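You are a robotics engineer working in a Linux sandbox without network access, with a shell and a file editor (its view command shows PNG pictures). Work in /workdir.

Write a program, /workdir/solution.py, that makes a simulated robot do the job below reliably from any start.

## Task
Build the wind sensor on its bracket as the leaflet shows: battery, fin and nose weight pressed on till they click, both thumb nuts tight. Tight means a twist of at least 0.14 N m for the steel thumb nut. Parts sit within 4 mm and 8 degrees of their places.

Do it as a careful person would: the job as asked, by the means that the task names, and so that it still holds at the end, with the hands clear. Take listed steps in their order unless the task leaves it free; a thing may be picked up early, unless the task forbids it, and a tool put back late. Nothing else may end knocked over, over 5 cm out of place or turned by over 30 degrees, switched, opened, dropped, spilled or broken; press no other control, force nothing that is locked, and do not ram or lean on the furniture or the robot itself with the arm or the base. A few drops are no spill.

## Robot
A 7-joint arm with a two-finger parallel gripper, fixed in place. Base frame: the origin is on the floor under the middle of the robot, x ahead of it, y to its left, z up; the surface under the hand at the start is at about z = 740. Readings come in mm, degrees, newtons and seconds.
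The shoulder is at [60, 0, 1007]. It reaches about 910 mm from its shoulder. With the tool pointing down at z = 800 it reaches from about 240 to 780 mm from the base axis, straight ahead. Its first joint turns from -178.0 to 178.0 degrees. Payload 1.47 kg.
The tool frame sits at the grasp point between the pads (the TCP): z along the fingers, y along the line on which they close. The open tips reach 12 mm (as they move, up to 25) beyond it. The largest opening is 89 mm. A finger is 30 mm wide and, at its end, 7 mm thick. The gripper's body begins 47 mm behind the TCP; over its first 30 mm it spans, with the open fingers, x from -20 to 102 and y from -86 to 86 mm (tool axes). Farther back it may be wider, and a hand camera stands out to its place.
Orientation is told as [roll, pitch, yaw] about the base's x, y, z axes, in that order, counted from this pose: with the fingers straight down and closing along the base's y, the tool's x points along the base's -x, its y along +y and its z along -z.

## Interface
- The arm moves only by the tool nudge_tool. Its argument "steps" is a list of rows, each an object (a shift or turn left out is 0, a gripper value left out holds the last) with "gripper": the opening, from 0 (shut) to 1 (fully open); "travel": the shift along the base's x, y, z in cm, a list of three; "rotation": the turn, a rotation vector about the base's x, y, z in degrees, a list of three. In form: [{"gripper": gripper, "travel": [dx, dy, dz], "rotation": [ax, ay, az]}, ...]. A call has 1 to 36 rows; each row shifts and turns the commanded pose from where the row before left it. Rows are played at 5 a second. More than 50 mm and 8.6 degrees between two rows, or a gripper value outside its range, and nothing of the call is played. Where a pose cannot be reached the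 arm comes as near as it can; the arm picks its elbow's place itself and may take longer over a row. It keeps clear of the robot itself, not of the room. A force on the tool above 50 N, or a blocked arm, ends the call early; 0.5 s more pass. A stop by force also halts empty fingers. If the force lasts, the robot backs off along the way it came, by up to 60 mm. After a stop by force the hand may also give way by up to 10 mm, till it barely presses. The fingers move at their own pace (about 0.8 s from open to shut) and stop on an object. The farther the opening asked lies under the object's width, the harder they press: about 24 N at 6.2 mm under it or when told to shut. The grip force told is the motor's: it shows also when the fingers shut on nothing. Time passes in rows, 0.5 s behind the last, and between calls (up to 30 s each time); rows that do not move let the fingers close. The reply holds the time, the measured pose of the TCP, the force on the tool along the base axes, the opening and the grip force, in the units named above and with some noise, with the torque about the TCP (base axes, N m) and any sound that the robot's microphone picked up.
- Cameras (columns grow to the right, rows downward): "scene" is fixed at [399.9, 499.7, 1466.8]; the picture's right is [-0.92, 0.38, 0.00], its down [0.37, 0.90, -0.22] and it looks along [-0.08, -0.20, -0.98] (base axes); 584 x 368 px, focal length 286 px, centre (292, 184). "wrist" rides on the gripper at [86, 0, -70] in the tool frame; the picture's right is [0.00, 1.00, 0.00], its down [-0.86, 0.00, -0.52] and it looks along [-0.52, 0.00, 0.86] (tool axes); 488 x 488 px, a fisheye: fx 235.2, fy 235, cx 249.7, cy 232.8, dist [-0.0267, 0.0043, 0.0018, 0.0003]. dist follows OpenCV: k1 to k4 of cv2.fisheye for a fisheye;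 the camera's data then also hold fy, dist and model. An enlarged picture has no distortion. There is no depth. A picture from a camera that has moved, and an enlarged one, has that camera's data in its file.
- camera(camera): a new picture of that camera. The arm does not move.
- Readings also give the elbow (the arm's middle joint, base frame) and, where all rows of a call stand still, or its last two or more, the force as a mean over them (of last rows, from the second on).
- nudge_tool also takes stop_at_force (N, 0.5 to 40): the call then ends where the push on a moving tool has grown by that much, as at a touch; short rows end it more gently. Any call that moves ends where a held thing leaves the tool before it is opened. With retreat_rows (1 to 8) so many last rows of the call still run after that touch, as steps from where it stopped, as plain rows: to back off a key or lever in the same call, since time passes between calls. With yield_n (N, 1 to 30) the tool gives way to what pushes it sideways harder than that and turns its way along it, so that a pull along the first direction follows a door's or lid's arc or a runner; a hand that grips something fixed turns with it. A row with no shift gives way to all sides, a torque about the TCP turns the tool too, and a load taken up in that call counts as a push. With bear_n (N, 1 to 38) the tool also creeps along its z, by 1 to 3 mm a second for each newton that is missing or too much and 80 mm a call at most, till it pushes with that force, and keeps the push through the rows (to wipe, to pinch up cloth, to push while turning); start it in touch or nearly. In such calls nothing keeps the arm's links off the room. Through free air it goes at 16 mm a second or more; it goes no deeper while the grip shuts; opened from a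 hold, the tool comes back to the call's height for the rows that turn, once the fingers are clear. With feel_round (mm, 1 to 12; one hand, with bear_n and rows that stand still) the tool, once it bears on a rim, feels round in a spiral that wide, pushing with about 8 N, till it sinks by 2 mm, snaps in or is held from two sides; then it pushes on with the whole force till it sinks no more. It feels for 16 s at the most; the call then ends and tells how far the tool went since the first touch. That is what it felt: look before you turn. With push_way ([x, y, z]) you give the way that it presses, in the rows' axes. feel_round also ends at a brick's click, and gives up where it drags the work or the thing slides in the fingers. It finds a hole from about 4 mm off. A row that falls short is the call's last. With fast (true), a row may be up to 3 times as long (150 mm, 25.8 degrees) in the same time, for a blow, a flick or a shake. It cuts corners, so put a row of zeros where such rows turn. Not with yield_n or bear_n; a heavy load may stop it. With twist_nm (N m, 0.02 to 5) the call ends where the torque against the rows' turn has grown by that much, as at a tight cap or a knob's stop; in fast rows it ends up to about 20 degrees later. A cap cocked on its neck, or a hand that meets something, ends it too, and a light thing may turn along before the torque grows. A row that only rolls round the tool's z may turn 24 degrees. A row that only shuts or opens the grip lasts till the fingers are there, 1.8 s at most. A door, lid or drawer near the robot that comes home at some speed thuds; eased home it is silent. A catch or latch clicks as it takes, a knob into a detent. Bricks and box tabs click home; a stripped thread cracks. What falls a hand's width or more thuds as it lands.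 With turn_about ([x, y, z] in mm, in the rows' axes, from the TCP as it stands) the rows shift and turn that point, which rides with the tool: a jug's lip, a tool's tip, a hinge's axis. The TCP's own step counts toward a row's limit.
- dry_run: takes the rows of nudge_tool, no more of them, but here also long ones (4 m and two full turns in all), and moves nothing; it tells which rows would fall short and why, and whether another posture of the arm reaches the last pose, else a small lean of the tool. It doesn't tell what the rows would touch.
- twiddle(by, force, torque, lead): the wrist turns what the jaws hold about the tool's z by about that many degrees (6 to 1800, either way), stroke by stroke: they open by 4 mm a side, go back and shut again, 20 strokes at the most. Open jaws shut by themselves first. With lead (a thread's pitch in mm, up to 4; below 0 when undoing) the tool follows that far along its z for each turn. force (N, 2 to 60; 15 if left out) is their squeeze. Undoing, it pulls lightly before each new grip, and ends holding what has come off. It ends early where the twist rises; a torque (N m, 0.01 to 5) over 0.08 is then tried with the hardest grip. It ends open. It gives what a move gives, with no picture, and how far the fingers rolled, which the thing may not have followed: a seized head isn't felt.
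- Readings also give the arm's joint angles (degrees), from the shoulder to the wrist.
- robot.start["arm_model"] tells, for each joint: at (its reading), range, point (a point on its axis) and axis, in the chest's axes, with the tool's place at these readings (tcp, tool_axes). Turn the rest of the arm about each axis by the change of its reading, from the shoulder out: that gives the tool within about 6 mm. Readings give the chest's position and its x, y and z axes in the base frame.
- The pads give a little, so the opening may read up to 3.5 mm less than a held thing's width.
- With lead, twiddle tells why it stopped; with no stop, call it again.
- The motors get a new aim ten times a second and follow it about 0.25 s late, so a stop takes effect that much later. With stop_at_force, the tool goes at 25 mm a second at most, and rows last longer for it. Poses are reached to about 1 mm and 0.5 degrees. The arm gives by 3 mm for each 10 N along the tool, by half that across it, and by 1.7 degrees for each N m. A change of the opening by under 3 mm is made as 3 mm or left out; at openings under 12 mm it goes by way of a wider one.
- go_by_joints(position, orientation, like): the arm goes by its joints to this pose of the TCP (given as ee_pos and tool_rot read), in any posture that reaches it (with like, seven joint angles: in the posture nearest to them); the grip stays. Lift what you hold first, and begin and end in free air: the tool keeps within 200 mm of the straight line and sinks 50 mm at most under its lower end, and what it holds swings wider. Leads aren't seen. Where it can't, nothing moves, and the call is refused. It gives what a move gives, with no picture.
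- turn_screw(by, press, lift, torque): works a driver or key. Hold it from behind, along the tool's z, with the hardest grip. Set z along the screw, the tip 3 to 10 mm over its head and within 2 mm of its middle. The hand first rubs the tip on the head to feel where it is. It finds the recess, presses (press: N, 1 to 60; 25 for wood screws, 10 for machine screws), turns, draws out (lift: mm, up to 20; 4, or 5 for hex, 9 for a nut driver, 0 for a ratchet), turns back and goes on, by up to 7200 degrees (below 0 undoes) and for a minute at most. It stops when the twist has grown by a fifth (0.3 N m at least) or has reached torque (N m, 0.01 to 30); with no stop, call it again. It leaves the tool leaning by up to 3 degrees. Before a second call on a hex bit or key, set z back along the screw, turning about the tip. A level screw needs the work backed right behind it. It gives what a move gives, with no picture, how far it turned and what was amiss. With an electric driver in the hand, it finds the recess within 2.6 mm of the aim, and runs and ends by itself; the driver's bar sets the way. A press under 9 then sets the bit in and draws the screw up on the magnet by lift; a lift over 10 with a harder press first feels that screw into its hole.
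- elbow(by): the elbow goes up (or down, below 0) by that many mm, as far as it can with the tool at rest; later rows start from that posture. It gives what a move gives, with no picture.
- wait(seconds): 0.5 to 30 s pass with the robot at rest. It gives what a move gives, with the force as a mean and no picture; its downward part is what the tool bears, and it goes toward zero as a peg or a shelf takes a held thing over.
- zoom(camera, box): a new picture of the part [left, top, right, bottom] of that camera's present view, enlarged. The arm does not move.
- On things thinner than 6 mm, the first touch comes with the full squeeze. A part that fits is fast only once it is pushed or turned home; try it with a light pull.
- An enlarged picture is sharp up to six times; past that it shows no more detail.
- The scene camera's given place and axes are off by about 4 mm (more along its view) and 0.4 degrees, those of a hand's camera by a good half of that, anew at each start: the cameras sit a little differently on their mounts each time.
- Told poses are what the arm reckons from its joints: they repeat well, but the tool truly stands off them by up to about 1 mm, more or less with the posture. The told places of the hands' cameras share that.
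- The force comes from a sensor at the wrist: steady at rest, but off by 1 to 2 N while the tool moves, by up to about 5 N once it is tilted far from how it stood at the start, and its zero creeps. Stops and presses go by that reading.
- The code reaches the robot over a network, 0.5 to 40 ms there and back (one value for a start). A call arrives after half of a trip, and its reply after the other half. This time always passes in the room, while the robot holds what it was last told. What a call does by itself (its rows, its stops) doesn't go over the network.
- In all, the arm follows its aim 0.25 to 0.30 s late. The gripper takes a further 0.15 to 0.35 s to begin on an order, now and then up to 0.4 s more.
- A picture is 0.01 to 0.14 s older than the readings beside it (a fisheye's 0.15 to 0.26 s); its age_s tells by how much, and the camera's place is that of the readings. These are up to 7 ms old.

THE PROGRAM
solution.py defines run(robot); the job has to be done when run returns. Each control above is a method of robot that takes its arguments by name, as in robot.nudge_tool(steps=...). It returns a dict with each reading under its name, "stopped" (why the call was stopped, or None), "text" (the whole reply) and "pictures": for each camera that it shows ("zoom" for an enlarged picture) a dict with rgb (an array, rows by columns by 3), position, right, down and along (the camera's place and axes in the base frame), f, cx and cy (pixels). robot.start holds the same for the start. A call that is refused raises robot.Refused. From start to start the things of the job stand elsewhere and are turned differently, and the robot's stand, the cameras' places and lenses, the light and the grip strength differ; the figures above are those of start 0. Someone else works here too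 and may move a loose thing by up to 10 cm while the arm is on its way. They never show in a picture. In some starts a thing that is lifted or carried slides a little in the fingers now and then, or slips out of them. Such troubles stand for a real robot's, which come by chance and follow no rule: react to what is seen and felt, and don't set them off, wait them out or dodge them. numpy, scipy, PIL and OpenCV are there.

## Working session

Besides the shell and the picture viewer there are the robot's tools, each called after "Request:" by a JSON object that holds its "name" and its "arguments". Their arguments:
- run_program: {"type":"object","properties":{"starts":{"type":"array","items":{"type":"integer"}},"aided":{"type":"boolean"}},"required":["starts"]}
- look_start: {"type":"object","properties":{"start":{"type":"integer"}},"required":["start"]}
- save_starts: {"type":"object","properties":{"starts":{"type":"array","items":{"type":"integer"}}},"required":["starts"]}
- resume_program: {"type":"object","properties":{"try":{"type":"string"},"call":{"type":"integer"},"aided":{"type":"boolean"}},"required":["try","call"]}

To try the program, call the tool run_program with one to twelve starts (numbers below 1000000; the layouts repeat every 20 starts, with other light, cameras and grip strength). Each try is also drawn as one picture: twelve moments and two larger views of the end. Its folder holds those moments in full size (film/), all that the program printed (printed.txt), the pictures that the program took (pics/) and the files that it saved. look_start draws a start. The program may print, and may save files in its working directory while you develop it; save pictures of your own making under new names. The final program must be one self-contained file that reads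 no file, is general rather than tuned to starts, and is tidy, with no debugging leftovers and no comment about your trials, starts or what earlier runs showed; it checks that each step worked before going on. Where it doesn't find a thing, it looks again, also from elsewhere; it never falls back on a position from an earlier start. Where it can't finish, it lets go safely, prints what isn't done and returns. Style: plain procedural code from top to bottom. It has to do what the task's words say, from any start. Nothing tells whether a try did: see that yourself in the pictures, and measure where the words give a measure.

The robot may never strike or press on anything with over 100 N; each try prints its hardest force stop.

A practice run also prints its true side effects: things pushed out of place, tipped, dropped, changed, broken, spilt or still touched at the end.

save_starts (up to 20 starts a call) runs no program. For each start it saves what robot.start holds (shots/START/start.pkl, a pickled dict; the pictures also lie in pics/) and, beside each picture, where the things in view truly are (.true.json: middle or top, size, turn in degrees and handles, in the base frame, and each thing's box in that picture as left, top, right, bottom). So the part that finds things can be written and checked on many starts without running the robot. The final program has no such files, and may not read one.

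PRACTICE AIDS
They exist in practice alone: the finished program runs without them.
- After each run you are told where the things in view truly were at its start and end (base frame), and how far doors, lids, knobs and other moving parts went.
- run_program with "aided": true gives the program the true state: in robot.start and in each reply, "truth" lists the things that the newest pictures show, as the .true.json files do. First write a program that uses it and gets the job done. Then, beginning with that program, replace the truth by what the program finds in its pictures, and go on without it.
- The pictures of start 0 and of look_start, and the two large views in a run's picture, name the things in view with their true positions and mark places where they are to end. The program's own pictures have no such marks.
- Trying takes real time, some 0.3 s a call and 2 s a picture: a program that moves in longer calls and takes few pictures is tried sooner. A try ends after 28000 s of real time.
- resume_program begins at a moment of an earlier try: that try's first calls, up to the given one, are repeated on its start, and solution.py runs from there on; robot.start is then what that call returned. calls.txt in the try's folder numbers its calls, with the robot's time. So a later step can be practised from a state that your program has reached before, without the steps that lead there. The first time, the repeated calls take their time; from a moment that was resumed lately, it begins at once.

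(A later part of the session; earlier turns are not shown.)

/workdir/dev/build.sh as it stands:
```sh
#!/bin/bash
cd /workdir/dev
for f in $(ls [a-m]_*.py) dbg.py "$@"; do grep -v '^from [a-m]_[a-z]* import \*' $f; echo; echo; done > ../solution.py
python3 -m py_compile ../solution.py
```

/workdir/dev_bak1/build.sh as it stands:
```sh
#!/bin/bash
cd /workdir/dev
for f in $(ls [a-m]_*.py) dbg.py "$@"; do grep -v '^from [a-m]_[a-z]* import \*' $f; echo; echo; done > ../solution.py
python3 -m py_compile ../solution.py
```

```bash
cd /workdir/dev; cat g_plan.py dbg.py
```

```text
from f_find import *
# ---------------------------------------------------------------- grips

def grip_at(tool, width, cost, askew=0.0, about=np.eye(4)):
    """A grip; one that comes at the part askew, about an upright line, turns it square as it shuts."""
    return SimpleNamespace(tool=about @ turn(z=askew) @ inverse(about) @ tool, shut=tool, width=width, askew=askew,
                           opening=width + 13 + 0.8 * abs(askew), cost=cost + abs(askew) / 2)


def pinch(point, yaw, lean, width, cost=0.0, aside=None, askew=0.0):
    """A grip from above on the upright line through a point, with the pads reaching down to that point.

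    The fingers close along yaw + 90 and lean about that line; their middle may be set aside.
    """
    aside = np.clip(lean / 3, -9, 9) if aside is None else aside
    lift = (15 - aside * np.sign(lean)) * abs(np.sin(np.radians(lean)))
    tool = shift(*point) @ shift(z=lift) @ turn(z=yaw) @ POINTING_DOWN @ turn(y=lean) @ shift(aside, 0, -tip_of(width))
    return grip_at(tool, width, cost + abs(lean) / 5, askew, shift(*point))


def across(frame, width, depth, cost, askew=0.0):
    """A grip that closes along a frame's y and comes along its z, till the tips are depth beyond its origin."""
    return grip_at(frame @ shift(z=depth - tip_of(width)), width, cost, askew, shift(*frame[:3, 3]))


def rim_grip(spin, lean, flip, side=-90, depth=5.0):
    """A grip across a cup's rim, from the side of its mouth unless told otherwise, spun away from the line of its peg."""
    frame = shift(*BOWL.centre) @ turn(y=spin) @ turn(x=side) @ turn(y=lean) @ turn(z=flip)
    return across(frame, 40, depth, abs(spin) / 10 + abs(lean) / 15)


def edge_grip(height, lean, flip, askew=0.0, depth=7.0):
    """A grip on the fin from edge to edge, where they run side by side."""
    frame = shift(0.43 * height, 0, height) @ turn(y=23) @ turn(x=lean) @ POINTING_DOWN @ turn(z=90 + flip)
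    return across(frame, 33, depth + abs(askew) / 4, 8 + abs(lean) / 20, askew)


def fallen_grips(kind):
    """Grips from all round, for a part that doesn't stand upright."""
    product, circle_of = itertools.product, lambda step: range(0, 360, step)
    if kind == "cup":
        return [rim_grip(spin, lean, flip, 90, depth) for spin, lean, flip, depth
                in product(range(-30, 31, 15), (-2.3, 2.3), (0, 180), (0, -1, -2))]
    if kind == "fin":
        return [edge_grip(height, lean, flip, 0, 1.3) for height, lean, flip in product((28, 34), (-90, 90), (0, 180))]
    lines = {"battery": [(upright((0, 0, 16), yaw), 22 + yaw % 180 / 6.4) for yaw in circle_of(90)],
             "vane": [(shift(x, 0, 6) @ side, 11.8) for x in (30, 50) for side in (SIDE, OTHER_SIDE)]}.get(kind)
    if lines is None:
        z, width = {"bearing": (11, 22), "hub": (6.6, 56), "nut": (9.5, 27.8), "nose": (8, 20)}[kind]
        lines = [(upright((0, 0, z), yaw), width) for yaw in circle_of(15)]
    return [across(frame @ turn(y=lean), width, depth, (7 - depth) / 2)
            for (frame, width), lean, depth in product(lines, circle_of(9), (7, 3, 0, -3))]


def standing_grips(kind, fine):
    product = itertools.product
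    yaws, leans = (range(0, 360, 6), range(-60, 61, 5)) if fine else (range(0, 360, 15), range(-40, 41, 8))
    if kind == "cup":
        angles = range(-60, 61, 6) if fine else range(-45, 46, 15)
        return [rim_grip(*way) for way in product(angles, angles, (0, 180))]
    if kind == "fin":
        skews = (0, -5, 5, -10, 10, -15, 15) if fine else (0,)
        return ([pinch((x, 0, z), yaw, lean, 4, (z - 16) / 5, askew=askew) for (x, z), yaw, lean, askew
                 in product([(4, 16), (9, 26), (14, 38), (16, 50)], (0, 180), range(-84, 85, 6), skews)]
                + [edge_grip(*way) for way in product((30, 36), range(-90, 91, 6), (0, 180), skews)])
    if kind == "battery":
        return [pinch((0, 0, 15), yaw, lean, 22 + yaw % 180 / 6.4, yaw % 180 / 90) for yaw, lean in product(range(0, 360, 90), leans)]
    z, width = {"bearing": (13, 22), "hub": (15.5, 18), "vane": (13.5, 20), "nut": (4.5, 27.8), "nose": (4, 20)}[kind]
    grips = [pinch((0, 0, z), yaw, lean, width) for yaw, lean in product(yaws, leans)]
    if fine:
        grips += [pinch((0, 0, z + higher), yaw, lean, width, 2 + higher / 2, aside) for higher, yaw, lean, aside
                  in product((0, 4), range(0, 360, 10), range(-50, 51, 10), (-9, 0, 9)) if higher or aside]
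    if kind == "vane":
        grips += [pinch((x, 0, 2), yaw, lean, 11.8, x / 15) for x, yaw, lean in product((28, 60), (0, 180), leans)]
    return grips


@functools.cache
def grips_for(kind, use):
    """The grips for a kind of part, cheapest first: to fit it, plain ones, fine ones for tight places, or for a fallen one."""
    if use == "fallen":
        grips = fallen_grips(kind)
    elif use == "fit" and kind == "nut":
        grips = [pinch((0, 0, 4.5), yaw, lean, 27.8, 0.6 * abs(lean), 0) for yaw in range(0, 360, 15) for lean in range(-8, 9, 2)]
    else:
        grips = standing_grips(kind, use == "fine" or (use == "fit" and kind == "fin"))
    return sorted(grips, key=lambda grip: grip.cost)


# ---------------------------------------------------------------- planning

tried = collections.Counter()


def way_is_clear(way, opening, points):
    return bool(way) and all(clearance(*stop, opening, points) > 1 for stop in way[1::2] + way[-1:])


def stance(T, opening, points, lift=0.0):
    """How awkward it is for the arm to work at this pose, and its joint angles there. Infinite where it can't.

    The hand has to be able to draw back along its fingers, and to rise by lift.
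    """
    best = np.inf, None
    for joints in postures(T) if hand_height(T, opening) > 0.3 else []:
        gap = clearance(T, joints, opening, points)
        cost = twistedness(joints) + max(0, 8 - gap) / 1.5
        if gap > 1 and cost < best[0]:
            back, up = straight_way(T, joints, T @ shift(z=-40)), straight_way(T, joints, shift(z=lift) @ T)
            if up and way_is_clear(back, opening, points):
                cost += max(0, 48 - min(joints[3], back[-1][1][3] + 5, up[-1][1][3] + 5)) / 5
                best = min(best, (cost, joints), key=lambda pair: pair[0])
    return best


def ways_out(name, points):
    """The shortest level shifts after which a part, which may lie under something, can be lifted."""
    item = world[name]
    points = points[norm(points - item.pose[:3, 3]) < norm(item.model.skin).max() + 160]

    def gap(v):
        return -depth_in(item.model.solids, apply(inverse(shift(*v) @ item.pose), points)).max(initial=-25)

    found, now = [], gap(0 * UP)
    for far, angle in [(0, 0)] + list(itertools.product((15, 30, 45, 60), range(0, 360, 30))):
        v = apply(turn(z=angle), [far, 0, 0])
        if (all(gap(v * share + 2 * UP) > min(now, 1) - 1 for share in np.linspace(0, 1, far // 7 + 1))
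                and all(gap(v + z * UP) > min(now + z / 15 - 2, 3) for z in range(6, 61, 6))):
            found.append(v)
            if far == 0 or len(found) == 8:
                break
    return found


def way_out(T, joints, width, shifts, points):
    """The first of these shifts that the hand can follow as well, and then rise."""
    for v in shifts:
        aside = shift(*v + 2 * UP) @ T
        if way_is_clear(way_through(T, joints, between(T, aside, 8) + between(aside, shift(z=22) @ aside, 8)), width, points):
            return v
    return None


def best_grip(name, places, use, limit=np.inf, lift=20.0):
    """The cheapest grip with which a part can be taken where it lies and set in one of the places."""
    item, points, plan, known = world[name], obstacles(name), None, {}
    shifts = ways_out(name, points)
    for grip in grips_for(kind_of(name), use) if shifts and places else []:
        T = item.pose @ grip.tool
        if grip.cost >= limit - 0.3:
            break
        if (hand_height(T, grip.width) < 0.4 or all(hand_height(place @ grip.shut, grip.width) < 0.4 for place in places)
                or len(places) == 1 and not postures(places[0] @ grip.shut)):
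            continue
        cost, joints = stance(T, grip.opening, points)
        cost += grip.cost + 2 * tried[name, id(grip)]
        out = way_out(T, joints, grip.width, shifts, points) if cost < limit - 0.3 else None
        for place in places if out is not None else []:
            key = np.round(place @ grip.shut, 2).tobytes()
            known[key] = known.get(key) or stance(place @ grip.shut, grip.width + 10, points, lift)
            if cost + known[key][0] < limit - 0.1:
                limit = cost + known[key][0]
                plan = SimpleNamespace(cost=limit, name=name, grip=grip, place=place, out=out)
    return plan


def spun(T, symmetry):
    """All the poses in which a thing looks as it does at T."""
    return [T @ turn(z=angle) for angle in range(0, 360, symmetry or 30)]


def spare_places(name, rest, rise):
    """Poses just over the bare table, well within reach and away from the sensor, from which a part comes to rest."""
    item, spots = world[name], np.array(table_top)
    points = np.vstack([obstacles(name)[::5], apply(world["bracket"].pose, SENSOR.skin)])
    gaps = cdist(spots[:, :2], points[:, :2]).min(1)
    costs = (abs(norm((spots - arm.shoulder)[:, :2]) - 500) / 60 + norm(spots - item.pose[:3, 3]) / 200
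             + (90 - gaps).clip(min=0) / 6 + (abs(np.array([azimuth(spot) for spot in spots])) - 95).clip(min=0))
    rests = spun(item.model.rests[rest], item.model.symmetry if rest else 360)
    foot, chosen, places = apply(rests[0], item.model.skin[::7]) * [1, 1, 0], [], []
    for spot in spots[np.argsort(costs)[:600]] if lowest(item.model, rests[0]) < 2 else []:
        if len(chosen) < 3 and all(norm(spot - other) > 80 for other in chosen):
            poses = [upright(spot, yaw) @ shift(*-foot.mean(0)) for yaw in range(0, 360, 30)]
            poses = [shift(z=rise) @ T @ R for T in poses if cdist(apply(T, foot), spots).min(1).max() < 30
                     and cdist(apply(T, foot)[:, :2], points[:, :2]).min() > 30 for R in rests]
            chosen, places = chosen + [spot] * bool(poses), places + poses
    return places
import pickle, time, os
VIEWS=[]; CALLS=[0]
def keep_view(view,reply,cam='zoom'):
    p=dict(reply["pictures"][cam]); p['rgb']=cv2.imencode('.png',np.asarray(p['rgb'],np.uint8))[1]; VIEWS.append(dict(pic=p,tool=arm.pose.copy(),opening=arm.opening,joints=arm.joints.copy(),mount=arm.mount.copy(),held=arm.held,in_hand=arm.in_hand,truth=reply.get('truth'),world={k:v.pose.copy() for k,v in world.items()}))
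    view.n=len(VIEWS)-1
    pickle.dump(VIEWS[-1],open('view%03d.pkl'%view.n,'wb')); VIEWS[-1]=None
np.set_printoptions(suppress=True,precision=2,linewidth=170)
class Logged:
    def __init__(s,r): s.r=r; s.start=r.start; s.Refused=r.Refused; s.f=open('log.txt','w'); s.t0=time.time()
    def __getattr__(s,k):
        def call(**a):
            rep=getattr(s.r,k)(**a); CALLS[0]+=1
            short={x:((len(y),np.round(np.sum([r.get('travel',[0,0,0]) for r in y],0)*10,2).tolist(),np.round(np.sum([r.get('rotation',[0,0,0]) for r in y],0),2).tolist()) if x=='steps' else np.round(y,2).tolist() if not isinstance(y,str) else y) for x,y in a.items()}
            extra={x:y for x,y in rep.items() if x not in ('pictures','truth','text','time_s','ee_pos','tool_rot','wrist_force','moment','width','grasp_force','joint angles','elbow','chest position','chest axes') and y is not None and x[:6] not in('joints','stoppe') and 'times' not in x}; extra.update({'stopped':rep['stopped'][:70]} if rep.get('stopped') else {})
            words=[l for l in rep['text'].split('\n') if l.split(':')[0] not in rep and k!='zoom']
            print(CALLS[0],k,short,'t',rep.get('time_s'),'real %d'%(time.time()-s.t0),*([len(VIEWS)] if k=='zoom' else [rep.get(x) for x in ('ee_pos','tool_rot','wrist_force','moment','width','grasp_force','joint angles')]),extra,' | '.join(words),file=s.f,flush=True)
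            return rep
        return call
def say(*a):
    print('#',*a,file=arm.robot.f,flush=True)
def checkpoint(tag):
    a={k:v for k,v in vars(arm).items() if k not in('robot','reply')}
    w={n:{k:v for k,v in vars(i).items() if k!='model'} for n,i in world.items()}
    pickle.dump((a,w,CALLS[0],(table_top,lost),[{k:v for k,v in vars(x).items()} for x in STEPS]),open(f'state_{tag}.pkl','wb')); say('checkpoint',tag,CALLS[0])
def restore(robot,run,tag):
    import glob
    a,w,CALLS[0],top,steps=pickle.load(open(glob.glob(f'/workdir/runs/{run}*/state_{tag}.pkl')[0],'rb'))
    vars(arm).update(a); world.clear(); table_top[:]=top[0]; lost.update(top[1])
    for n,i in w.items(): world[n]=SimpleNamespace(model=LEAFLET if n=='leaflet' else KINDS[kind_of(n)][0],**i)
    for x,y in zip(STEPS,steps): vars(x).update({k:v for k,v in y.items() if k not in('kind','base','seat','entry','rests_at','focus')})
    if robot: arm.robot=Logged(robot); note(robot.start); arm.aim=a['aim']
def from_truth(t):
    c,y=np.array(t['centre']),t['yaw']; foot=[c[0],c[1],t['foot_top_z'][0]]; n=t['name']
    if n=='wind cup': return 'cup',CUP,upright(c,y)@turn(y=-10.5)@turn(x=-90)@shift(-33,-5.5,-7)
    if n=='vane arm': return 'vane',VANE,upright(foot,y)@shift(-36)
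    if n=='tail fin': return 'fin',FIN,upright(foot,y)@shift(-6,0,12)
    k,m={'bearing':('bearing',BEARING),'rotor hub':('hub',HUB),'nose weight':('nose',NOSE),'sensor battery':('battery',BATTERY),'steel thumb nut':('nut',NUT),'cup stand':('cup stand',CUP_STAND),'fin stand':('fin stand',FIN_STAND),'leaflet':('leaflet',LEAFLET)}[n]
    return k,m,upright(foot,y)
def seed0(robot):
    learn_arm(robot); arm.robot=Logged(robot); arm.mount=nudged(np.eye(4),[1.71,-0.52,1.24,0.07,-0.05,-0.31])
    world['bracket']=SimpleNamespace(model=BRACKET,pose=upright((530.5,347.7,740),-44.8)); world['leaflet']=SimpleNamespace(model=LEAFLET,pose=upright((709,602,740),-40))
    world['fin stand']=SimpleNamespace(model=FIN_STAND,pose=upright((772,163,740),-53))
    for t in robot.start['truth']:
        k,m,T=from_truth(t)
        if k in('cup','bearing','nut'): k+=' %d'%(1+sum(n[:-2]==k for n in world))
        world[k]=SimpleNamespace(model=m,pose=T)
def told(name):
    t=[t for t in arm.robot.camera(camera='scene')['truth'] if name in t['name']]
    for x in t: say('truth',x['name'],apply(inverse(world['bracket'].pose),x['centre']),'yaw',wrap(x['yaw']-yaw_of(world['bracket'].pose)),'tilt',x['tilt'],x['foot_top_z'])
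```

```bash
cd /workdir/dev; cat h_job.py
```

```text
from g_plan import *
# ---------------------------------------------------------------- the leaflet's steps

def post(x, z):
    return [(x - 20, 0, z), (x + 20, 0, z), (x, 20, z), (x, -20, z), (x, 0, z + 51)]


def step(kind, base, seat, entry, rests_at, focus):
    """One part's place on its base. It starts to go in at entry mm over its seat, and sinks to rests_at unforced.

    focus holds the points of the base to look at before it goes in.
    """
    return SimpleNamespace(kind=kind, base=base, seat=seat, entry=entry, rests_at=rests_at, focus=focus,
                           name=None, fast=False, done=False)


HOLDER, LOW_POST, TALL_POST = [(x, y, 43 + 12 * (x * y > 0)) for x in (-24, 24) for y in (-17, 17)], post(-120, 56), post(120, 90)
STEPS = [step("battery", "bracket", shift(z=42), 14, 9, HOLDER),
         step("bearing", "bracket", shift(-120, 0, 46), 60, 0, LOW_POST),
         step("bearing", "bracket", shift(120, 0, 80), 60, 0, TALL_POST),
         step("hub", "bracket", shift(-120, 0, 68), 38, 0, LOW_POST),
         *[step("cup", "hub", socket, 11, 0, None) for socket in SOCKETS],
         step("vane", "bracket", shift(120, 0, 102), 38, 0, TALL_POST),
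         step("nut", "bracket", shift(-120, 0, 97), 9, 6, LOW_POST),
         step("nut", "bracket", shift(120, 0, 131), 9, 6, TALL_POST),
         step("nose", "vane", shift(-52, 0, 12), 12.5, 3, [(-66, -13, 0), (-66, 13, 26), (-38, 13, 0), (-38, -13, 26)]),
         step("fin", "vane", shift(111, 0, 16), 12, 5, [(85, -12, 0), (85, 12, 16), (135, 12, 0), (135, -12, 16)])]
PARTS = ["battery", "bearing 1", "bearing 2", "hub", "cup 1", "cup 2", "cup 3", "vane", "nut 1", "nut 2", "nose", "fin"]
STANDS = ["cup stand", "fin stand"]
FITS_AS_IT_FELL = ("cup", "vane", "fin")
HANDY = 14.0
lost = {}


def seat_of(todo):
    return world[todo.base].pose @ todo.seat


# ---------------------------------------------------------------- finding the bracket and the parts

def go_round(middle, distance, sides):
    """Takes the camera to one side of a point after the other, where it can."""
    for side in sides:
        poses = (looking_at(middle, azimuth(middle) + side, distance, lean, azimuth(middle)) for lean in (0, 15, 30, 45))
        T = next((T for T in poses if stance(T, arm.opening, obstacles())[0] < 4), None)
        if T is not None:
            travel(T)
            yield


def locate_bracket():
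    """Finds the bracket and the leaflet behind it, and learns from the bracket how the camera sits."""
    world.clear()
    arm.mount, start = np.eye(4), azimuth(arm.pose[:3, 3])
    if not (find(["bracket"], 0.6 * start) or find(["bracket"], -0.6 * start)):
        raise Trouble("the bracket isn't to be seen")
    bracket, found = world["bracket"], []
    bracket.pose = upright((*bracket.pose[:2, 3], TABLE), yaw_of(bracket.pose))
    for by in (0, -25, 25, -50, 50):
        chart = wide_look(overlook(azimuth(apply(bracket.pose, [0, 300, 0])) + by, 540, 370, 35))
        found += [leaflet_pose(chart)] if chart else []
        if found and found[-1][0] > 0.35:
            break
    score, pose = max(found, key=lambda pair: pair[0], default=(0, None))
    say('leaflet', score)  # DBG
    if score > 0.1:
        world["leaflet"] = SimpleNamespace(model=LEAFLET, pose=pose, base=None)
    views = [snap(apply(bracket.pose, focus), 7) for _ in go_round(apply(bracket.pose, [0, 0, 70]), 230, (180, 100, 260, 20))
             for focus in (HOLDER, LOW_POST, TALL_POST)]
    if len(views) < 6:
        raise Trouble("the bracket can't be seen from enough sides")
    arm.mount, bracket.pose = calibrate(BRACKET, bracket.pose, views)
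    say('mount', offset(np.eye(4), arm.mount), bracket.pose[:3, 3], yaw_of(bracket.pose), len(views))  # DBG
    if fit(BRACKET, bracket.pose, views, STANDING, 1).support < 0.75:
        raise Trouble("what was taken for the bracket doesn't look like it from near by")


def loose(kind=None):
    return [name for name in PARTS if name in world and not world[name].base and kind in (None, kind_of(name))]


def forget(name):
    lost[name] = world.pop(name).pose[:3, 3]


def find_parts():
    """Looks for the parts whose places aren't known; one that was lost may have fallen over."""
    missing = [name for name in PARTS if name not in world]
    for name in missing:
        if name in lost:
            find([name], azimuth(lost[name]), True)
    if any(name not in lost for name in missing):
        find(missing + STANDS, azimuth(world["bracket"].pose[:3, 3]))
        lost.update({name: world["bracket"].pose[:3, 3] for name in missing if name not in world})
    if any(name not in world for name in missing):
        raise Trouble("not to be seen: " + ", ".join(name for name in missing if name not in world))


# ---------------------------------------------------------------- moving parts about

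def pick(plan):
    name, grip, before = plan.name, plan.grip, world[plan.name].pose
    item = world[name]
    hover(name, grip)
    if not measure_on_table(name):
        forget(name)
        raise Trouble(f"the {name} is no longer where it was")
    moved = cdist(apply(item.pose, item.model.skin[::5]), apply(before, item.model.skin)).min(1).max()
    if moved > 8 or item.pose[:3, 2] @ before[:3, 2] < 0.9 or not postures(item.pose @ grip.tool, 0.999):
        raise Trouble(f"the {name} doesn't lie as it seemed to")
    tried[name, id(grip)] += 1
    take_hold(name, grip)
    start_carrying(name, grip)
    if plan.out.any() and feel_to(shift(*plan.out + 2 * UP) @ arm.aim, 8, 4) > 3:
        let_go()
        raise Trouble(f"the {name} is caught")
    go_straight(shift(z=20) @ arm.aim, 7)
    measure_in_hand()


def set_down(place):
    name, item = arm.held, world[arm.held]
    on_table = shift(z=TABLE - lowest(item.model, place)) @ place
    travel(shift(z=15) @ place @ inverse(arm.in_hand))
    measure_in_hand()
    go_straight(shift(z=9) @ place @ inverse(arm.in_hand))
    feel_to(shift(z=-3) @ on_table @ inverse(arm.in_hand), 3, 1.5)
    let_go()
    item.pose = on_table
    if not measure_on_table(name):
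        forget(name)
        raise Trouble(f"the {name} didn't stay as it was set down")


def free_the_hand():
    """After a mishap: sets down what is held, as upright as can be, or notes that it is gone."""
    name = arm.held
    try:
        name and measure_in_hand()
    except Trouble:
        if arm.opening < arm.width / 2:
            let_go()
            return forget(name)
    if name:
        points = obstacles()
        for rest, rise in itertools.product(range(len(world[name].model.rests)), (1, 6, 12, 25)):
            places = spare_places(name, rest, rise)
            costs = [stance(place @ inverse(arm.in_hand), arm.opening + 10, points, 15)[0] for place in places]
            if min(costs, default=np.inf) < np.inf:
                return set_down(places[int(np.argmin(costs))])
        raise Trouble(f"there is no way to set the {name} down")
    if arm.width is not None:
        let_go()


def plan_aside(name):
    """A plan to set a part down in a spare place, as upright as can be."""
    now = rest_of(world[name])
    if now == 0:
        places = spare_places(name, 0, 1)
        return best_grip(name, places, "plain", HANDY) or best_grip(name, places, "fine")
    plans = (best_grip(name, spare_places(name, rest, 6), "fallen") for rest in range(now + 1))
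    return next(filter(None, plans), None)


def move_aside(name):
    """Sets a part down where it is easier to take; if it is hemmed in, a neighbour instead."""
    gap = lambda other: norm(world[other].pose[:3, 3] - world[name].pose[:3, 3])
    plan = next(filter(None, (plan_aside(other) for other in sorted(loose(), key=gap) if gap(other) < 150)), None)
    if plan is None:
        raise Trouble(f"there is no way to take the {name}")
    say('aside', plan.name, plan.cost, plan.grip.cost, plan.out, plan.place[:3, 3], lean_of(plan.place))  # DBG
    pick(plan)
    set_down(plan.place)


def is_in_the_way(name):
    """Whether a part would be hard to get at once the steps before its own are done."""
    item, kind, poses = world[name], kind_of(name), {"bracket": world["bracket"].pose}
    if kind == "fin" or cdist(apply(item.pose, item.model.skin[::9])[:, :2], apply(poses["bracket"], SENSOR.skin)[:, :2]).min() > 80:
        return False
    stand_ins = {}
    for i, each in enumerate(STEPS[:max(i for i, each in enumerate(STEPS) if each.kind == kind)]):
        poses[each.kind] = poses[each.base] @ each.seat
        stand_ins[i] = SimpleNamespace(model=ROTOR if (each.kind, kind) == ("hub", "cup") else KINDS[each.kind][0], pose=poses[each.kind])
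    world.update(stand_ins)
    plan = best_grip(name, [shift(z=5) @ item.pose], "fallen" if rest_of(item) else "plain", HANDY)
    for key in stand_ins:
        del world[key]
    return plan is None


def make_room():
    """Stands fallen parts up again, and draws out those that the sensor would come to overhang."""
    find_parts()
    for name in loose():
        item = world[name]
        for _ in range(4):
            if item.pose is getattr(item, "at_hand", None):
                break
            if rest_of(item) and kind_of(name) not in FITS_AS_IT_FELL or is_in_the_way(name):
                move_aside(name)
            else:
                item.at_hand = item.pose


# ---------------------------------------------------------------- turning the hub and the vane

def spin_model(rotor, by):
    """Turns the hub or the vane in the mind alone."""
    put(rotor, pivoted(world[rotor].pose, shift(*world[rotor].pose[:3, 3]), "z", [by])[0])


def swing(rotor, by):
    """Turns the hub or the vane on its post."""
    cups = riders_of("hub") if rotor == "hub" else []
    if rotor == "vane":
        holds = [("vane", pinch((x, 0, 2), yaw, lean, 11.8)) for x in (45, 70) for yaw in (0, 180) for lean in range(-30, 31, 10)]
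    else:
        holds = [(cup, pinch((12, 0, 3), yaw, lean, 11.2)) for cup in cups for yaw in (0, 180) for lean in (0, -10, 10)]
    axis, best = shift(*world[rotor].pose[:3, 3]), (np.inf,)
    angles = np.linspace(0, by, int(abs(by) / 6) + 2)[1:]
    for name, grip in holds or [("hub", grip) for grip in grips_for("hub", "plain")[:72]]:
        T = world[name].pose @ grip.tool
        cost, joints = stance(T, grip.opening, obstacles(name))
        way = way_through(T, joints, pivoted(T, axis, "z", angles)) if cost + grip.cost < best[0] else None
        if way_is_clear(way, grip.opening, obstacles(rotor, *riders_of(rotor))):
            cost += grip.cost + stance(way[-1][0], grip.opening, obstacles(rotor, *riders_of(rotor)))[0]
            best = min(best, (cost, name, grip), key=lambda entry: entry[0])
    if best[0] == np.inf:
        if abs(by) < 30:
            raise Trouble(f"there is no way to turn the {rotor}")
        swing(rotor, by / 2)
        return swing(rotor, by / 2)
    _, name, grip = best
    say('swing', rotor, by, name, best[0])  # DBG
    hover(name, grip)
    measure_base(rotor)
    take_hold(name, grip)
    if name in cups:
        bear_down(6, 5)
    start = arm.pose
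    stopped = play(pivoted(arm.aim, axis, "z", angles))["stopped"]
    spin_model(rotor, rotvec(arm.pose @ inverse(start))[2])
    let_go()
    if not measure_base(rotor) or stopped:
        raise Trouble(f"the {rotor} didn't turn as it should")


def square_up(rotor):
    """Turns the hub or the vane to stand as the leaflet draws it."""
    for _ in go_round(apply(world[rotor].pose, [0, 0, 14]), 190, (180, 100, 260)):
        if measure_base(rotor):
            break
    for _ in range(3):
        by = wrap(yaw_of(world["bracket"].pose) - yaw_of(world[rotor].pose), world[rotor].model.symmetry)
        if abs(by) > 2:
            swing(rotor, by)


# ---------------------------------------------------------------- fitting a part

def plan_step(todo):
    """The cheapest plan for a step: which part, which grip, and how far its base is turned first."""
    turns = {"hub": range(-165, 181, 15), "vane": range(-150, 181, 30)}.get(todo.base, [0])
    toll = {"hub": 1.0, "vane": 6.0}.get(todo.base, 0.0)
    best, limit = None, np.inf
    for by, name in itertools.product(sorted(turns, key=abs), loose(todo.kind)):
        fallen, extra = rest_of(world[name]) > 0, (toll + abs(by) / 150) * (by != 0)
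        if fallen and todo.kind not in FITS_AS_IT_FELL:
            continue
        spin_model(todo.base, by) if by else None
        places = spun(seat_of(todo), 30 if fallen and todo.kind == "vane" else world[name].model.symmetry)
        most = limit - extra if fallen or todo.kind == "fin" else min(limit - extra, HANDY)
        plan = best_grip(name, places, "fallen" if fallen else "fit", most, todo.entry + 14)
        if plan:
            plan.by, plan.spin = by, inverse(seat_of(todo)) @ plan.place
            best, limit = plan, plan.cost + extra
        spin_model(todo.base, -by) if by else None
    return best


def lower_into(todo, spin):
    """Brings the held part over its seat and lowers it until it rests there."""
    over = lambda height: seat_of(todo) @ spin @ shift(z=height) @ inverse(arm.in_hand)
    height = lambda: offset(seat_of(todo), arm.pose @ arm.in_hand)[2]
    for _ in range(3):
        travel(over(todo.entry + 14))
        measure_in_hand()
        if not measure_base(todo.base, todo.focus):
            raise Trouble(f"the {todo.base} isn't seen where it should be")
        go_straight(over(todo.entry + 5), 8)
        measure_in_hand()
        way = straight_way(arm.pose, arm.joints, over(0))
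        if (not way or clearance(*way[-1], arm.opening, obstacles()) < -0.5
                or todo.kind == "nut" and norm(apply(arm.in_hand, [0, 0, 9.5])[:2]) > 1.5):
            raise Trouble(f"the {arm.held} sits too awkwardly in the hand")
        go_straight(over(todo.entry + 2.5))
        feel_to(over(todo.entry - 6), 3, 1)
        if height() < todo.entry - 5:
            feel_to(over(todo.rests_at - 2), 4, 2.5)
        say('felt', offset(seat_of(todo) @ spin, arm.pose @ arm.in_hand), np.subtract(arm.reply['wrist_force'], arm.idle_force))  # DBG
        stalls = 0
        while height() > todo.rests_at + 1.2 and stalls < 2:
            before = height()
            bear_down(4 + 2 * stalls, 6, yield_n=1)
            stalls += height() > before - 0.7
            say('borne', offset(seat_of(todo) @ spin, arm.pose @ arm.in_hand), np.subtract(arm.reply['wrist_force'], arm.idle_force))  # DBG
        if height() < todo.rests_at + 1.7:
            carry_along()
            world[arm.held].base, arm.held = todo.base, None
            return
        go_straight(shift(*seat_of(todo)[:3, 2] * (todo.entry + 6 - height())) @ arm.aim, 6)
    raise Trouble(f"the {arm.held} doesn't go in")


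def bring_part(todo):
    make_room()
    for _ in range(3):
        if plan := plan_step(todo):
            break
        move_aside(loose(todo.kind)[0])
    else:
        raise Trouble(f"there is no way to bring the {todo.kind} to its place")
    say('plan', plan.name, plan.cost, plan.grip.cost, plan.by, plan.out)  # DBG
    if plan.by:
        swing(todo.base, plan.by)
    pick(plan)
    todo.name, todo.fast, arm.clicks = plan.name, False, 0
    lower_into(todo, plan.spin)


def take_again(name):
    """Takes hold of a part that is on its base, as squarely as can be."""
    points, best = obstacles(name), (np.inf,)
    for grip in grips_for(kind_of(name), "fit" if kind_of(name) == "nut" else "plain"):
        if grip.cost < min(best[0], 8):
            best = min(best, (grip.cost + stance(world[name].pose @ grip.tool, grip.opening, points)[0], grip), key=lambda entry: entry[0])
    if best[0] == np.inf:
        raise Trouble(f"there is no way to take hold of the {name} again")
    hover(name, best[1])
    measure(name, [picture_of(name)], LOOSE)
    take_hold(name, best[1])
    return best[1]


def twiddle(way):
    """Turns the nut in the fingers, down the thread or back; tells whether the turning came to a stop."""
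    for _ in range(5):
        reply = note(arm.robot.twiddle(by=1800 * way, force=15, torque=0.22 if way > 0 else 1.0, lead=way))
        arm.aim = arm.pose
        say('twiddle', reply['stopped'], reply.get('fingers rolled'), arm.pose[2, 3] - TABLE, reply['moment'])  # DBG
        if reply["stopped"]:
            return way < 0 or "torque" in reply["stopped"]
    return False


def seat_again(todo):
    """Lifts a part that sits badly and lowers it anew. One that withstands a light pull is left in."""
    item, grip = world[todo.name], take_again(todo.name)
    start = arm.aim
    start_carrying(todo.name, grip)
    if todo.kind == "nut" and todo.fast:
        todo.fast = not twiddle(-1)
        set_grip(0)
    if feel_to(shift(z=8) @ arm.aim, 6, 1) > 4:
        go_straight(start)
        arm.held, arm.clicks = None, 1
        return
    item.base, todo.fast, arm.clicks = None, False, 0
    go_straight(shift(z=todo.entry + 6 - offset(seat_of(todo), arm.pose @ arm.in_hand)[2]) @ arm.aim, 6)
    measure_in_hand()
    lower_into(todo, inverse(seat_of(todo)) @ nearest_seat(todo))


def make_fast(todo):
    """Screws a nut tight, or presses a part till it clicks; tells whether that came about."""
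    if todo.kind == "nut":
        return twiddle(1)
    if todo.rests_at == 0:
        return True
    if arm.pose[2, 2] > -0.74:
        let_go()
        take_again(todo.name)
    for force in (12, 19, 25, 30):
        if not arm.clicks:
            bear_down(force)
    return arm.clicks > 0


def nearest_seat(todo):
    """Of the poses in which a part is rightly seated, the one nearest to its own."""
    item = world[todo.name]
    return min(spun(seat_of(todo), 1 if todo.kind == "vane" else item.model.symmetry), key=lambda T: norm(offset(T, item.pose)[3:]))


def sits_right(todo):
    off = inverse(seat_of(todo)) @ world[todo.name].pose
    say('sits', todo.name, off[:3, 3], lean_of(off))  # DBG
    return todo.fast and norm(off[:2, 3]) < 3.5 and off[2, 3] < 3 and lean_of(off) < 7.5


def review(todo):
    """Looks at a seat from two sides. The step starts afresh if its part isn't there."""
    name, seat = todo.name, seat_of(todo)
    if name in loose():
        todo.name = None
        return
    item = world.setdefault(name, SimpleNamespace(model=KINDS[todo.kind][0], pose=seat, base=todo.base))
    item.base, views = None, []
    for _ in itertools.islice(go_round(apply(seat, item.model.skin.mean(0)), 170, (180, 100, 260, 20)), 2):
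        measure_base(todo.base, todo.focus)
        views.append(picture_of(name, 16))
    seat = nearest_seat(todo)
    guesses = [seat @ shift(z=z) @ turn(x, y) for z in range(0, int(todo.entry) + 9, 4) for x in (-10, 0, 10) for y in (-10, 0, 10)]
    found = search(item.model, guesses, views, LOOSE, 2.5, others_than(name))
    say('review', name, views[0].n, offset(seat, found.pose), found.support)  # DBG
    if found.support > 0.7:
        item.pose, item.base = found.pose, todo.base
    else:
        lost[name], todo.name = lost.get(name, world.pop(name).pose[:3, 3]), None


def fit_part(todo):
    """Does one step of the leaflet, or what is left of it."""
    todo.done = False
    if todo.name:
        review(todo)
    if not todo.name:
        bring_part(todo)
    elif sits_right(todo):
        todo.done = True
        return
    else:
        seat_again(todo)
    todo.fast = make_fast(todo)
    let_go()
    put(todo.name, nearest_seat(todo))
    if todo.base != "bracket":
        measure_base(todo.base, todo.focus)
    todo.done = measure(todo.name, [picture_of(todo.name)], LOOSE) and sits_right(todo)
    if not todo.done:
        raise Trouble(f"the {todo.name} doesn't seem to sit right")


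def persist(action, *arguments):
    """Tries an action several times, putting things right in between."""
    for tries_left in range(7, -1, -1):
        try:
            free_the_hand()
            return action(*arguments)
        except Trouble as trouble:
            print(f"{action.__name__}: {trouble}")
            say('TROUBLE', trouble)  # DBG
            if not tries_left:
                raise


def run(robot):
    learn_arm(robot)
    arm.robot = Logged(robot)  # DBG
    try:
        persist(locate_bracket)
        persist(find_parts)
        build()
    except Trouble as trouble:
        print("Not finished:", trouble)


def build(first=0):
    for i, todo in enumerate(STEPS):
        if i < first: continue
        checkpoint(str(i))  # DBG
        if todo.kind == "vane":
            persist(square_up, "hub")
        persist(fit_part, todo)
    checkpoint('e')  # DBG
    for todo in STEPS:
        if todo.kind == "cup":
            persist(fit_part, todo)
    persist(square_up, "hub")
    persist(square_up, "vane")
    travel(overlook(azimuth(world["bracket"].pose[:3, 3])))
```

```bash
cd /workdir/dev; ./build.sh; cat lg.sh raw.sh vw.py
```

```text
#!/bin/bash
# lg.sh RUN START [from-pattern] : compact notes of a run
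grep '^#' /workdir/runs/$1_start$2/log.txt | sed 's/^# //; s/  */ /g; s/\[ /[/g; s/support //' | cut -c1-${W:-130}
#!/bin/bash
# raw.sh RUN START FROM TO : calls in short form
awk -v a=$3 -v b=$4 '$1 ~ /^[0-9]+$/ {n=$1} n>=a && n<=b' /workdir/runs/$1_start$2/log.txt | grep -vE '^[0-9]+ (wait|zoom)' | sed -E "s/nudge_tool //; s/real [0-9]+ //; s/'steps': //; s/'//g; s/  */ /g; s/\[ /[/g; s/support //; s/, /,/g; s/push_way: \[0,0,-1\]//; s/\{\}//; s/like: \[[^]]*\]//; s/ t [0-9.]+ / /" | cut -c1-${W:-230}
"vw.py RUN START n1,n2.. [names] : views with the world as it was after the next view"
from off import *
import os
from h_job import *
run,s,ns=sys.argv[1],int(sys.argv[2]),eval(sys.argv[3]); names=sys.argv[4].split(',') if len(sys.argv)>4 else []
ims=[]
for n in ns:
    v=dv.runview(run,s,n)
    try: w=pickle.load(open(f'/workdir/runs/{run}_start{s}/view{n+1:03d}.pkl','rb'))
    except: w=pickle.load(open(f'/workdir/runs/{run}_start{s}/view{n:03d}.pkl','rb'))
    me=pickle.load(open(f'/workdir/runs/{run}_start{s}/view{n:03d}.pkl','rb'))
    items=[(KINDS[kind_of(k)][0],me['tool']@w['in_hand'] if k==w['held']==me['held'] else T) for k,T in w['world'].items() if kind_of(k) in names or k in names]
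    im=overlay(v,items); ims.append(cv2.resize(im,None,fx=int(os.environ.get("S",480))/max(im.shape),fy=int(os.environ.get("S",480))/max(im.shape)))
sheet(ims,min(len(ims),int(os.environ.get("C",4))),'vw')
```

Request:
{"name": "run_program", "arguments": {"starts": [4,10,3,5], "aided": true}}

```text
start 4: the program ran to its end; ended at 991 s after 524 calls; force stops 0; side effects: wind fin is still touched; picture: runs/031_start4/film.png
truly, at the start (base frame, mm): bearing middle [356.0, -281.0, 751.0], turned 160.0 degrees; bearing middle [438.0, -290.0, 751.0], turned 32.0 degrees; rotor hub middle [646.0, -64.0, 754.0], turned 63.0 degrees; wind cup middle [386.0, 354.0, 748.0], turned 63.0 degrees; wind cup middle [494.0, 17.0, 748.0], turned 41.0 degrees; wind cup middle [363.0, -112.0, 748.0], turned 146.0 degrees; vane arm middle [441.0, -513.0, 754.0], turned -111.0 degrees; tail fin middle [610.0, -458.0, 787.0], turned -77.0 degrees; nose weight middle [544.0, -546.0, 751.0], turned 20.0 degrees; sensor battery middle [604.0, -189.0, 756.0], turned -137.0 degrees; steel thumb nut middle [591.0, -243.0, 748.0], turned 163.0 degrees; steel thumb nut middle [342.0, 154.0, 748.0], turned -76.0 degrees; cup stand middle [508.0, 150.0, 752.0], turned -90.0 degrees
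truly, at the end (base frame, mm): bearing middle [520.0, -299.0, 831.0], turned -141.0 degrees; rotor hub middle [521.0, -60.0, 822.0], turned -87.0 degrees; wind cup middle [540.0, -11.0, 826.0], turned 63.0 degrees; wind cup middle [553.0, -101.0, 826.0], turned -57.0 degrees; wind cup middle [469.0, -68.0, 827.0], turned -177.0 degrees; vane arm middle [518.0, -332.0, 856.0], turned -94.0 degrees; tail fin middle [508.0, -420.0, 913.0], turned -96.0 degrees; nose weight middle [524.0, -247.0, 865.0], turned 17.0 degrees; sensor battery middle [520.0, -180.0, 798.0], turned 90.0 degrees; steel thumb nut middle [520.0, -60.0, 845.0], turned -137.0 degrees; steel thumb nut middle [520.0, -300.0, 879.0], turned -129.0 degrees; fin stand middle [608.0, -453.0, 748.0], turned -75.0 degrees; leaflet middle [822.0, -140.0, 873.0], turned -94.0 degrees
fit_part: the fin doesn't seem to sit right
fit_part: the vane isn't seen where it should be
fit_part: there is no way to set the fin down
fit_part: there is no way to set the fin down
fit_part: there is no way to set the fin down
fit_part: there is no way to set the fin down
fit_part: there is no way to set the fin down
fit_part: there is no way to set the fin down
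Not finished: there is no way to set the fin down

start 10: the program ran to its end; ended at 1210 s after 803 calls; force stops 0; side effects: none; picture: runs/031_start10/film.png
truly, at the start (base frame, mm): bearing middle [566.0, 268.0, 751.0], turned 127.0 degrees; bearing middle [557.0, 408.0, 751.0], turned -116.0 degrees; rotor hub middle [236.0, 516.0, 754.0], turned -62.0 degrees; wind cup middle [309.0, 442.0, 748.0], turned 103.0 degrees; wind cup middle [670.0, 370.0, 748.0], turned -121.0 degrees; wind cup middle [571.0, 501.0, 748.0], turned 105.0 degrees; vane arm middle [742.0, -3.0, 754.0], turned 159.0 degrees; tail fin middle [931.0, 50.0, 787.0], turned -65.0 degrees; nose weight middle [750.0, 128.0, 751.0], turned -70.0 degrees; sensor battery middle [426.0, 319.0, 756.0], turned -160.0 degrees; steel thumb nut middle [531.0, 196.0, 748.0], turned 132.0 degrees; steel thumb nut middle [792.0, 165.0, 748.0], turned -101.0 degrees; cup stand middle [430.0, 501.0, 752.0], turned -45.0 degrees
truly, at the end (base frame, mm): bearing middle [566.0, 268.0, 751.0], turned 127.0 degrees; bearing middle [557.0, 408.0, 751.0], turned -116.0 degrees; rotor hub middle [236.0, 516.0, 754.0], turned -62.0 degrees; wind cup middle [309.0, 442.0, 748.0], turned 103.0 degrees; wind cup middle [670.0, 370.0, 748.0], turned -121.0 degrees; wind cup middle [571.0, 501.0, 748.0], turned 105.0 degrees; vane arm middle [742.0, -3.0, 754.0], turned 159.0 degrees; tail fin middle [931.0, 50.0, 787.0], turned -65.0 degrees; nose weight middle [750.0, 128.0, 751.0], turned -70.0 degrees; sensor battery middle [426.0, 319.0, 756.0], turned -160.0 degrees; steel thumb nut middle [531.0, 196.0, 748.0], turned 132.0 degrees; steel thumb nut middle [792.0,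 165.0, 748.0], turned -101.0 degrees
find_parts: not to be seen: nut 2, fin
find_parts: not to be seen: nut 2, fin
find_parts: not to be seen: nut 2, fin
find_parts: not to be seen: nut 2, fin
find_parts: not to be seen: nut 2, fin
find_parts: not to be seen: nut 2, fin
find_parts: not to be seen: nut 2, fin
find_parts: not to be seen: nut 2, fin
Not finished: not to be seen: nut 2, fin

start 3: the program ran to its end; ended at 208 s after 156 calls; force stops 0; side effects: wind weight is still touched; picture: runs/031_start3/film.png
truly, at the start (base frame, mm): bearing middle [370.0, 345.0, 751.0], turned 10.0 degrees; bearing middle [580.0, 448.0, 751.0], turned 111.0 degrees; rotor hub middle [517.0, 244.0, 754.0], turned -16.0 degrees; wind cup middle [457.0, 306.0, 748.0], turned -150.0 degrees; wind cup middle [512.0, 521.0, 748.0], turned 127.0 degrees; wind cup middle [279.0, 668.0, 748.0], turned 43.0 degrees; vane arm middle [685.0, 34.0, 754.0], turned 94.0 degrees; tail fin middle [823.0, 76.0, 787.0], turned -50.0 degrees; nose weight middle [527.0, 378.0, 751.0], turned -81.0 degrees; sensor battery middle [305.0, 375.0, 756.0], turned 106.0 degrees; steel thumb nut middle [635.0, 167.0, 748.0], turned -47.0 degrees; steel thumb nut middle [717.0, 279.0, 748.0], turned 99.0 degrees; cup stand middle [395.0, 536.0, 752.0], turned -45.0 degrees
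truly, at the end (base frame, mm): bearing middle [370.0, 345.0, 751.0], turned 10.0 degrees; bearing middle [580.0, 448.0, 751.0], turned 111.0 degrees; rotor hub middle [517.0, 244.0, 754.0], turned -16.0 degrees; wind cup middle [457.0, 306.0, 748.0], turned -150.0 degrees; wind cup middle [512.0, 521.0, 748.0], turned 127.0 degrees; wind cup middle [279.0, 668.0, 748.0], turned 43.0 degrees; vane arm middle [685.0, 34.0, 754.0], turned 94.0 degrees; tail fin middle [823.0, 76.0, 787.0], turned -50.0 degrees; nose weight middle [232.0, 472.0, 1027.0], turned -5.0 degrees; sensor battery middle [305.0, 375.0, 756.0], turned 106.0 degrees; steel thumb nut middle [635.0, 167.0, 748.0], turned -47.0 degrees; steel thumb nut middle [552.0, 100.0, 748.0], turned 99.0 degrees; cup stand middle [395.0, 536.0, 752.0], turned -45.0 degrees
fit_part: the nose is no longer where it was
fit_part: the nose is no longer where it was
fit_part: no free way for the hand
fit_part: no free way for the hand
fit_part: no free way for the hand
fit_part: no free way for the hand
fit_part: no free way for the hand
fit_part: no free way for the hand
Not finished: no free way for the hand

start 5: the program ran to its end; ended at 675 s after 461 calls; force stops 0; side effects: none; picture: runs/031_start5/film.png
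truly, at the start (base frame, mm): bearing middle [508.0, 503.0, 751.0], turned 29.0 degrees; bearing middle [578.0, 555.0, 751.0], turned -51.0 degrees; rotor hub middle [224.0, 526.0, 754.0], turned 145.0 degrees; wind cup middle [402.0, 307.0, 748.0], turned 174.0 degrees; wind cup middle [455.0, 656.0, 748.0], turned 111.0 degrees; wind cup middle [451.0, 378.0, 748.0], turned 144.0 degrees; vane arm middle [651.0, 241.0, 754.0], turned 59.0 degrees; tail fin middle [911.0, 210.0, 787.0], turned -42.0 degrees; nose weight middle [559.0, 96.0, 751.0], turned 62.0 degrees; sensor battery middle [655.0, 72.0, 756.0], turned -148.0 degrees; steel thumb nut middle [532.0, 167.0, 748.0], turned 5.0 degrees; steel thumb nut middle [578.0, 276.0, 748.0], turned 48.0 degrees
truly, at the end (base frame, mm): bearing middle [508.0, 503.0, 751.0], turned 29.0 degrees; bearing middle [578.0, 555.0, 751.0], turned -51.0 degrees; rotor hub middle [224.0, 526.0, 754.0], turned 145.0 degrees; wind cup middle [402.0, 307.0, 748.0], turned 174.0 degrees; wind cup middle [455.0, 656.0, 748.0], turned 111.0 degrees; wind cup middle [451.0, 378.0, 748.0], turned 144.0 degrees; vane arm middle [651.0, 241.0, 754.0], turned 59.0 degrees; tail fin middle [911.0, 210.0, 787.0], turned -42.0 degrees; nose weight middle [559.0, 96.0, 751.0], turned 62.0 degrees; sensor battery middle [655.0, 72.0, 756.0], turned -148.0 degrees; steel thumb nut middle [532.0, 167.0, 748.0], turned 5.0 degrees; steel thumb nut middle [578.0, 276.0, 748.0], turned 48.0 degrees
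find_parts: not to be seen: fin
find_parts: not to be seen: fin
find_parts: not to be seen: fin
find_parts: not to be seen: fin
find_parts: not to be seen: fin
find_parts: not to be seen: fin
find_parts: not to be seen: fin
find_parts: not to be seen: fin
Not finished: not to be seen: fin
```

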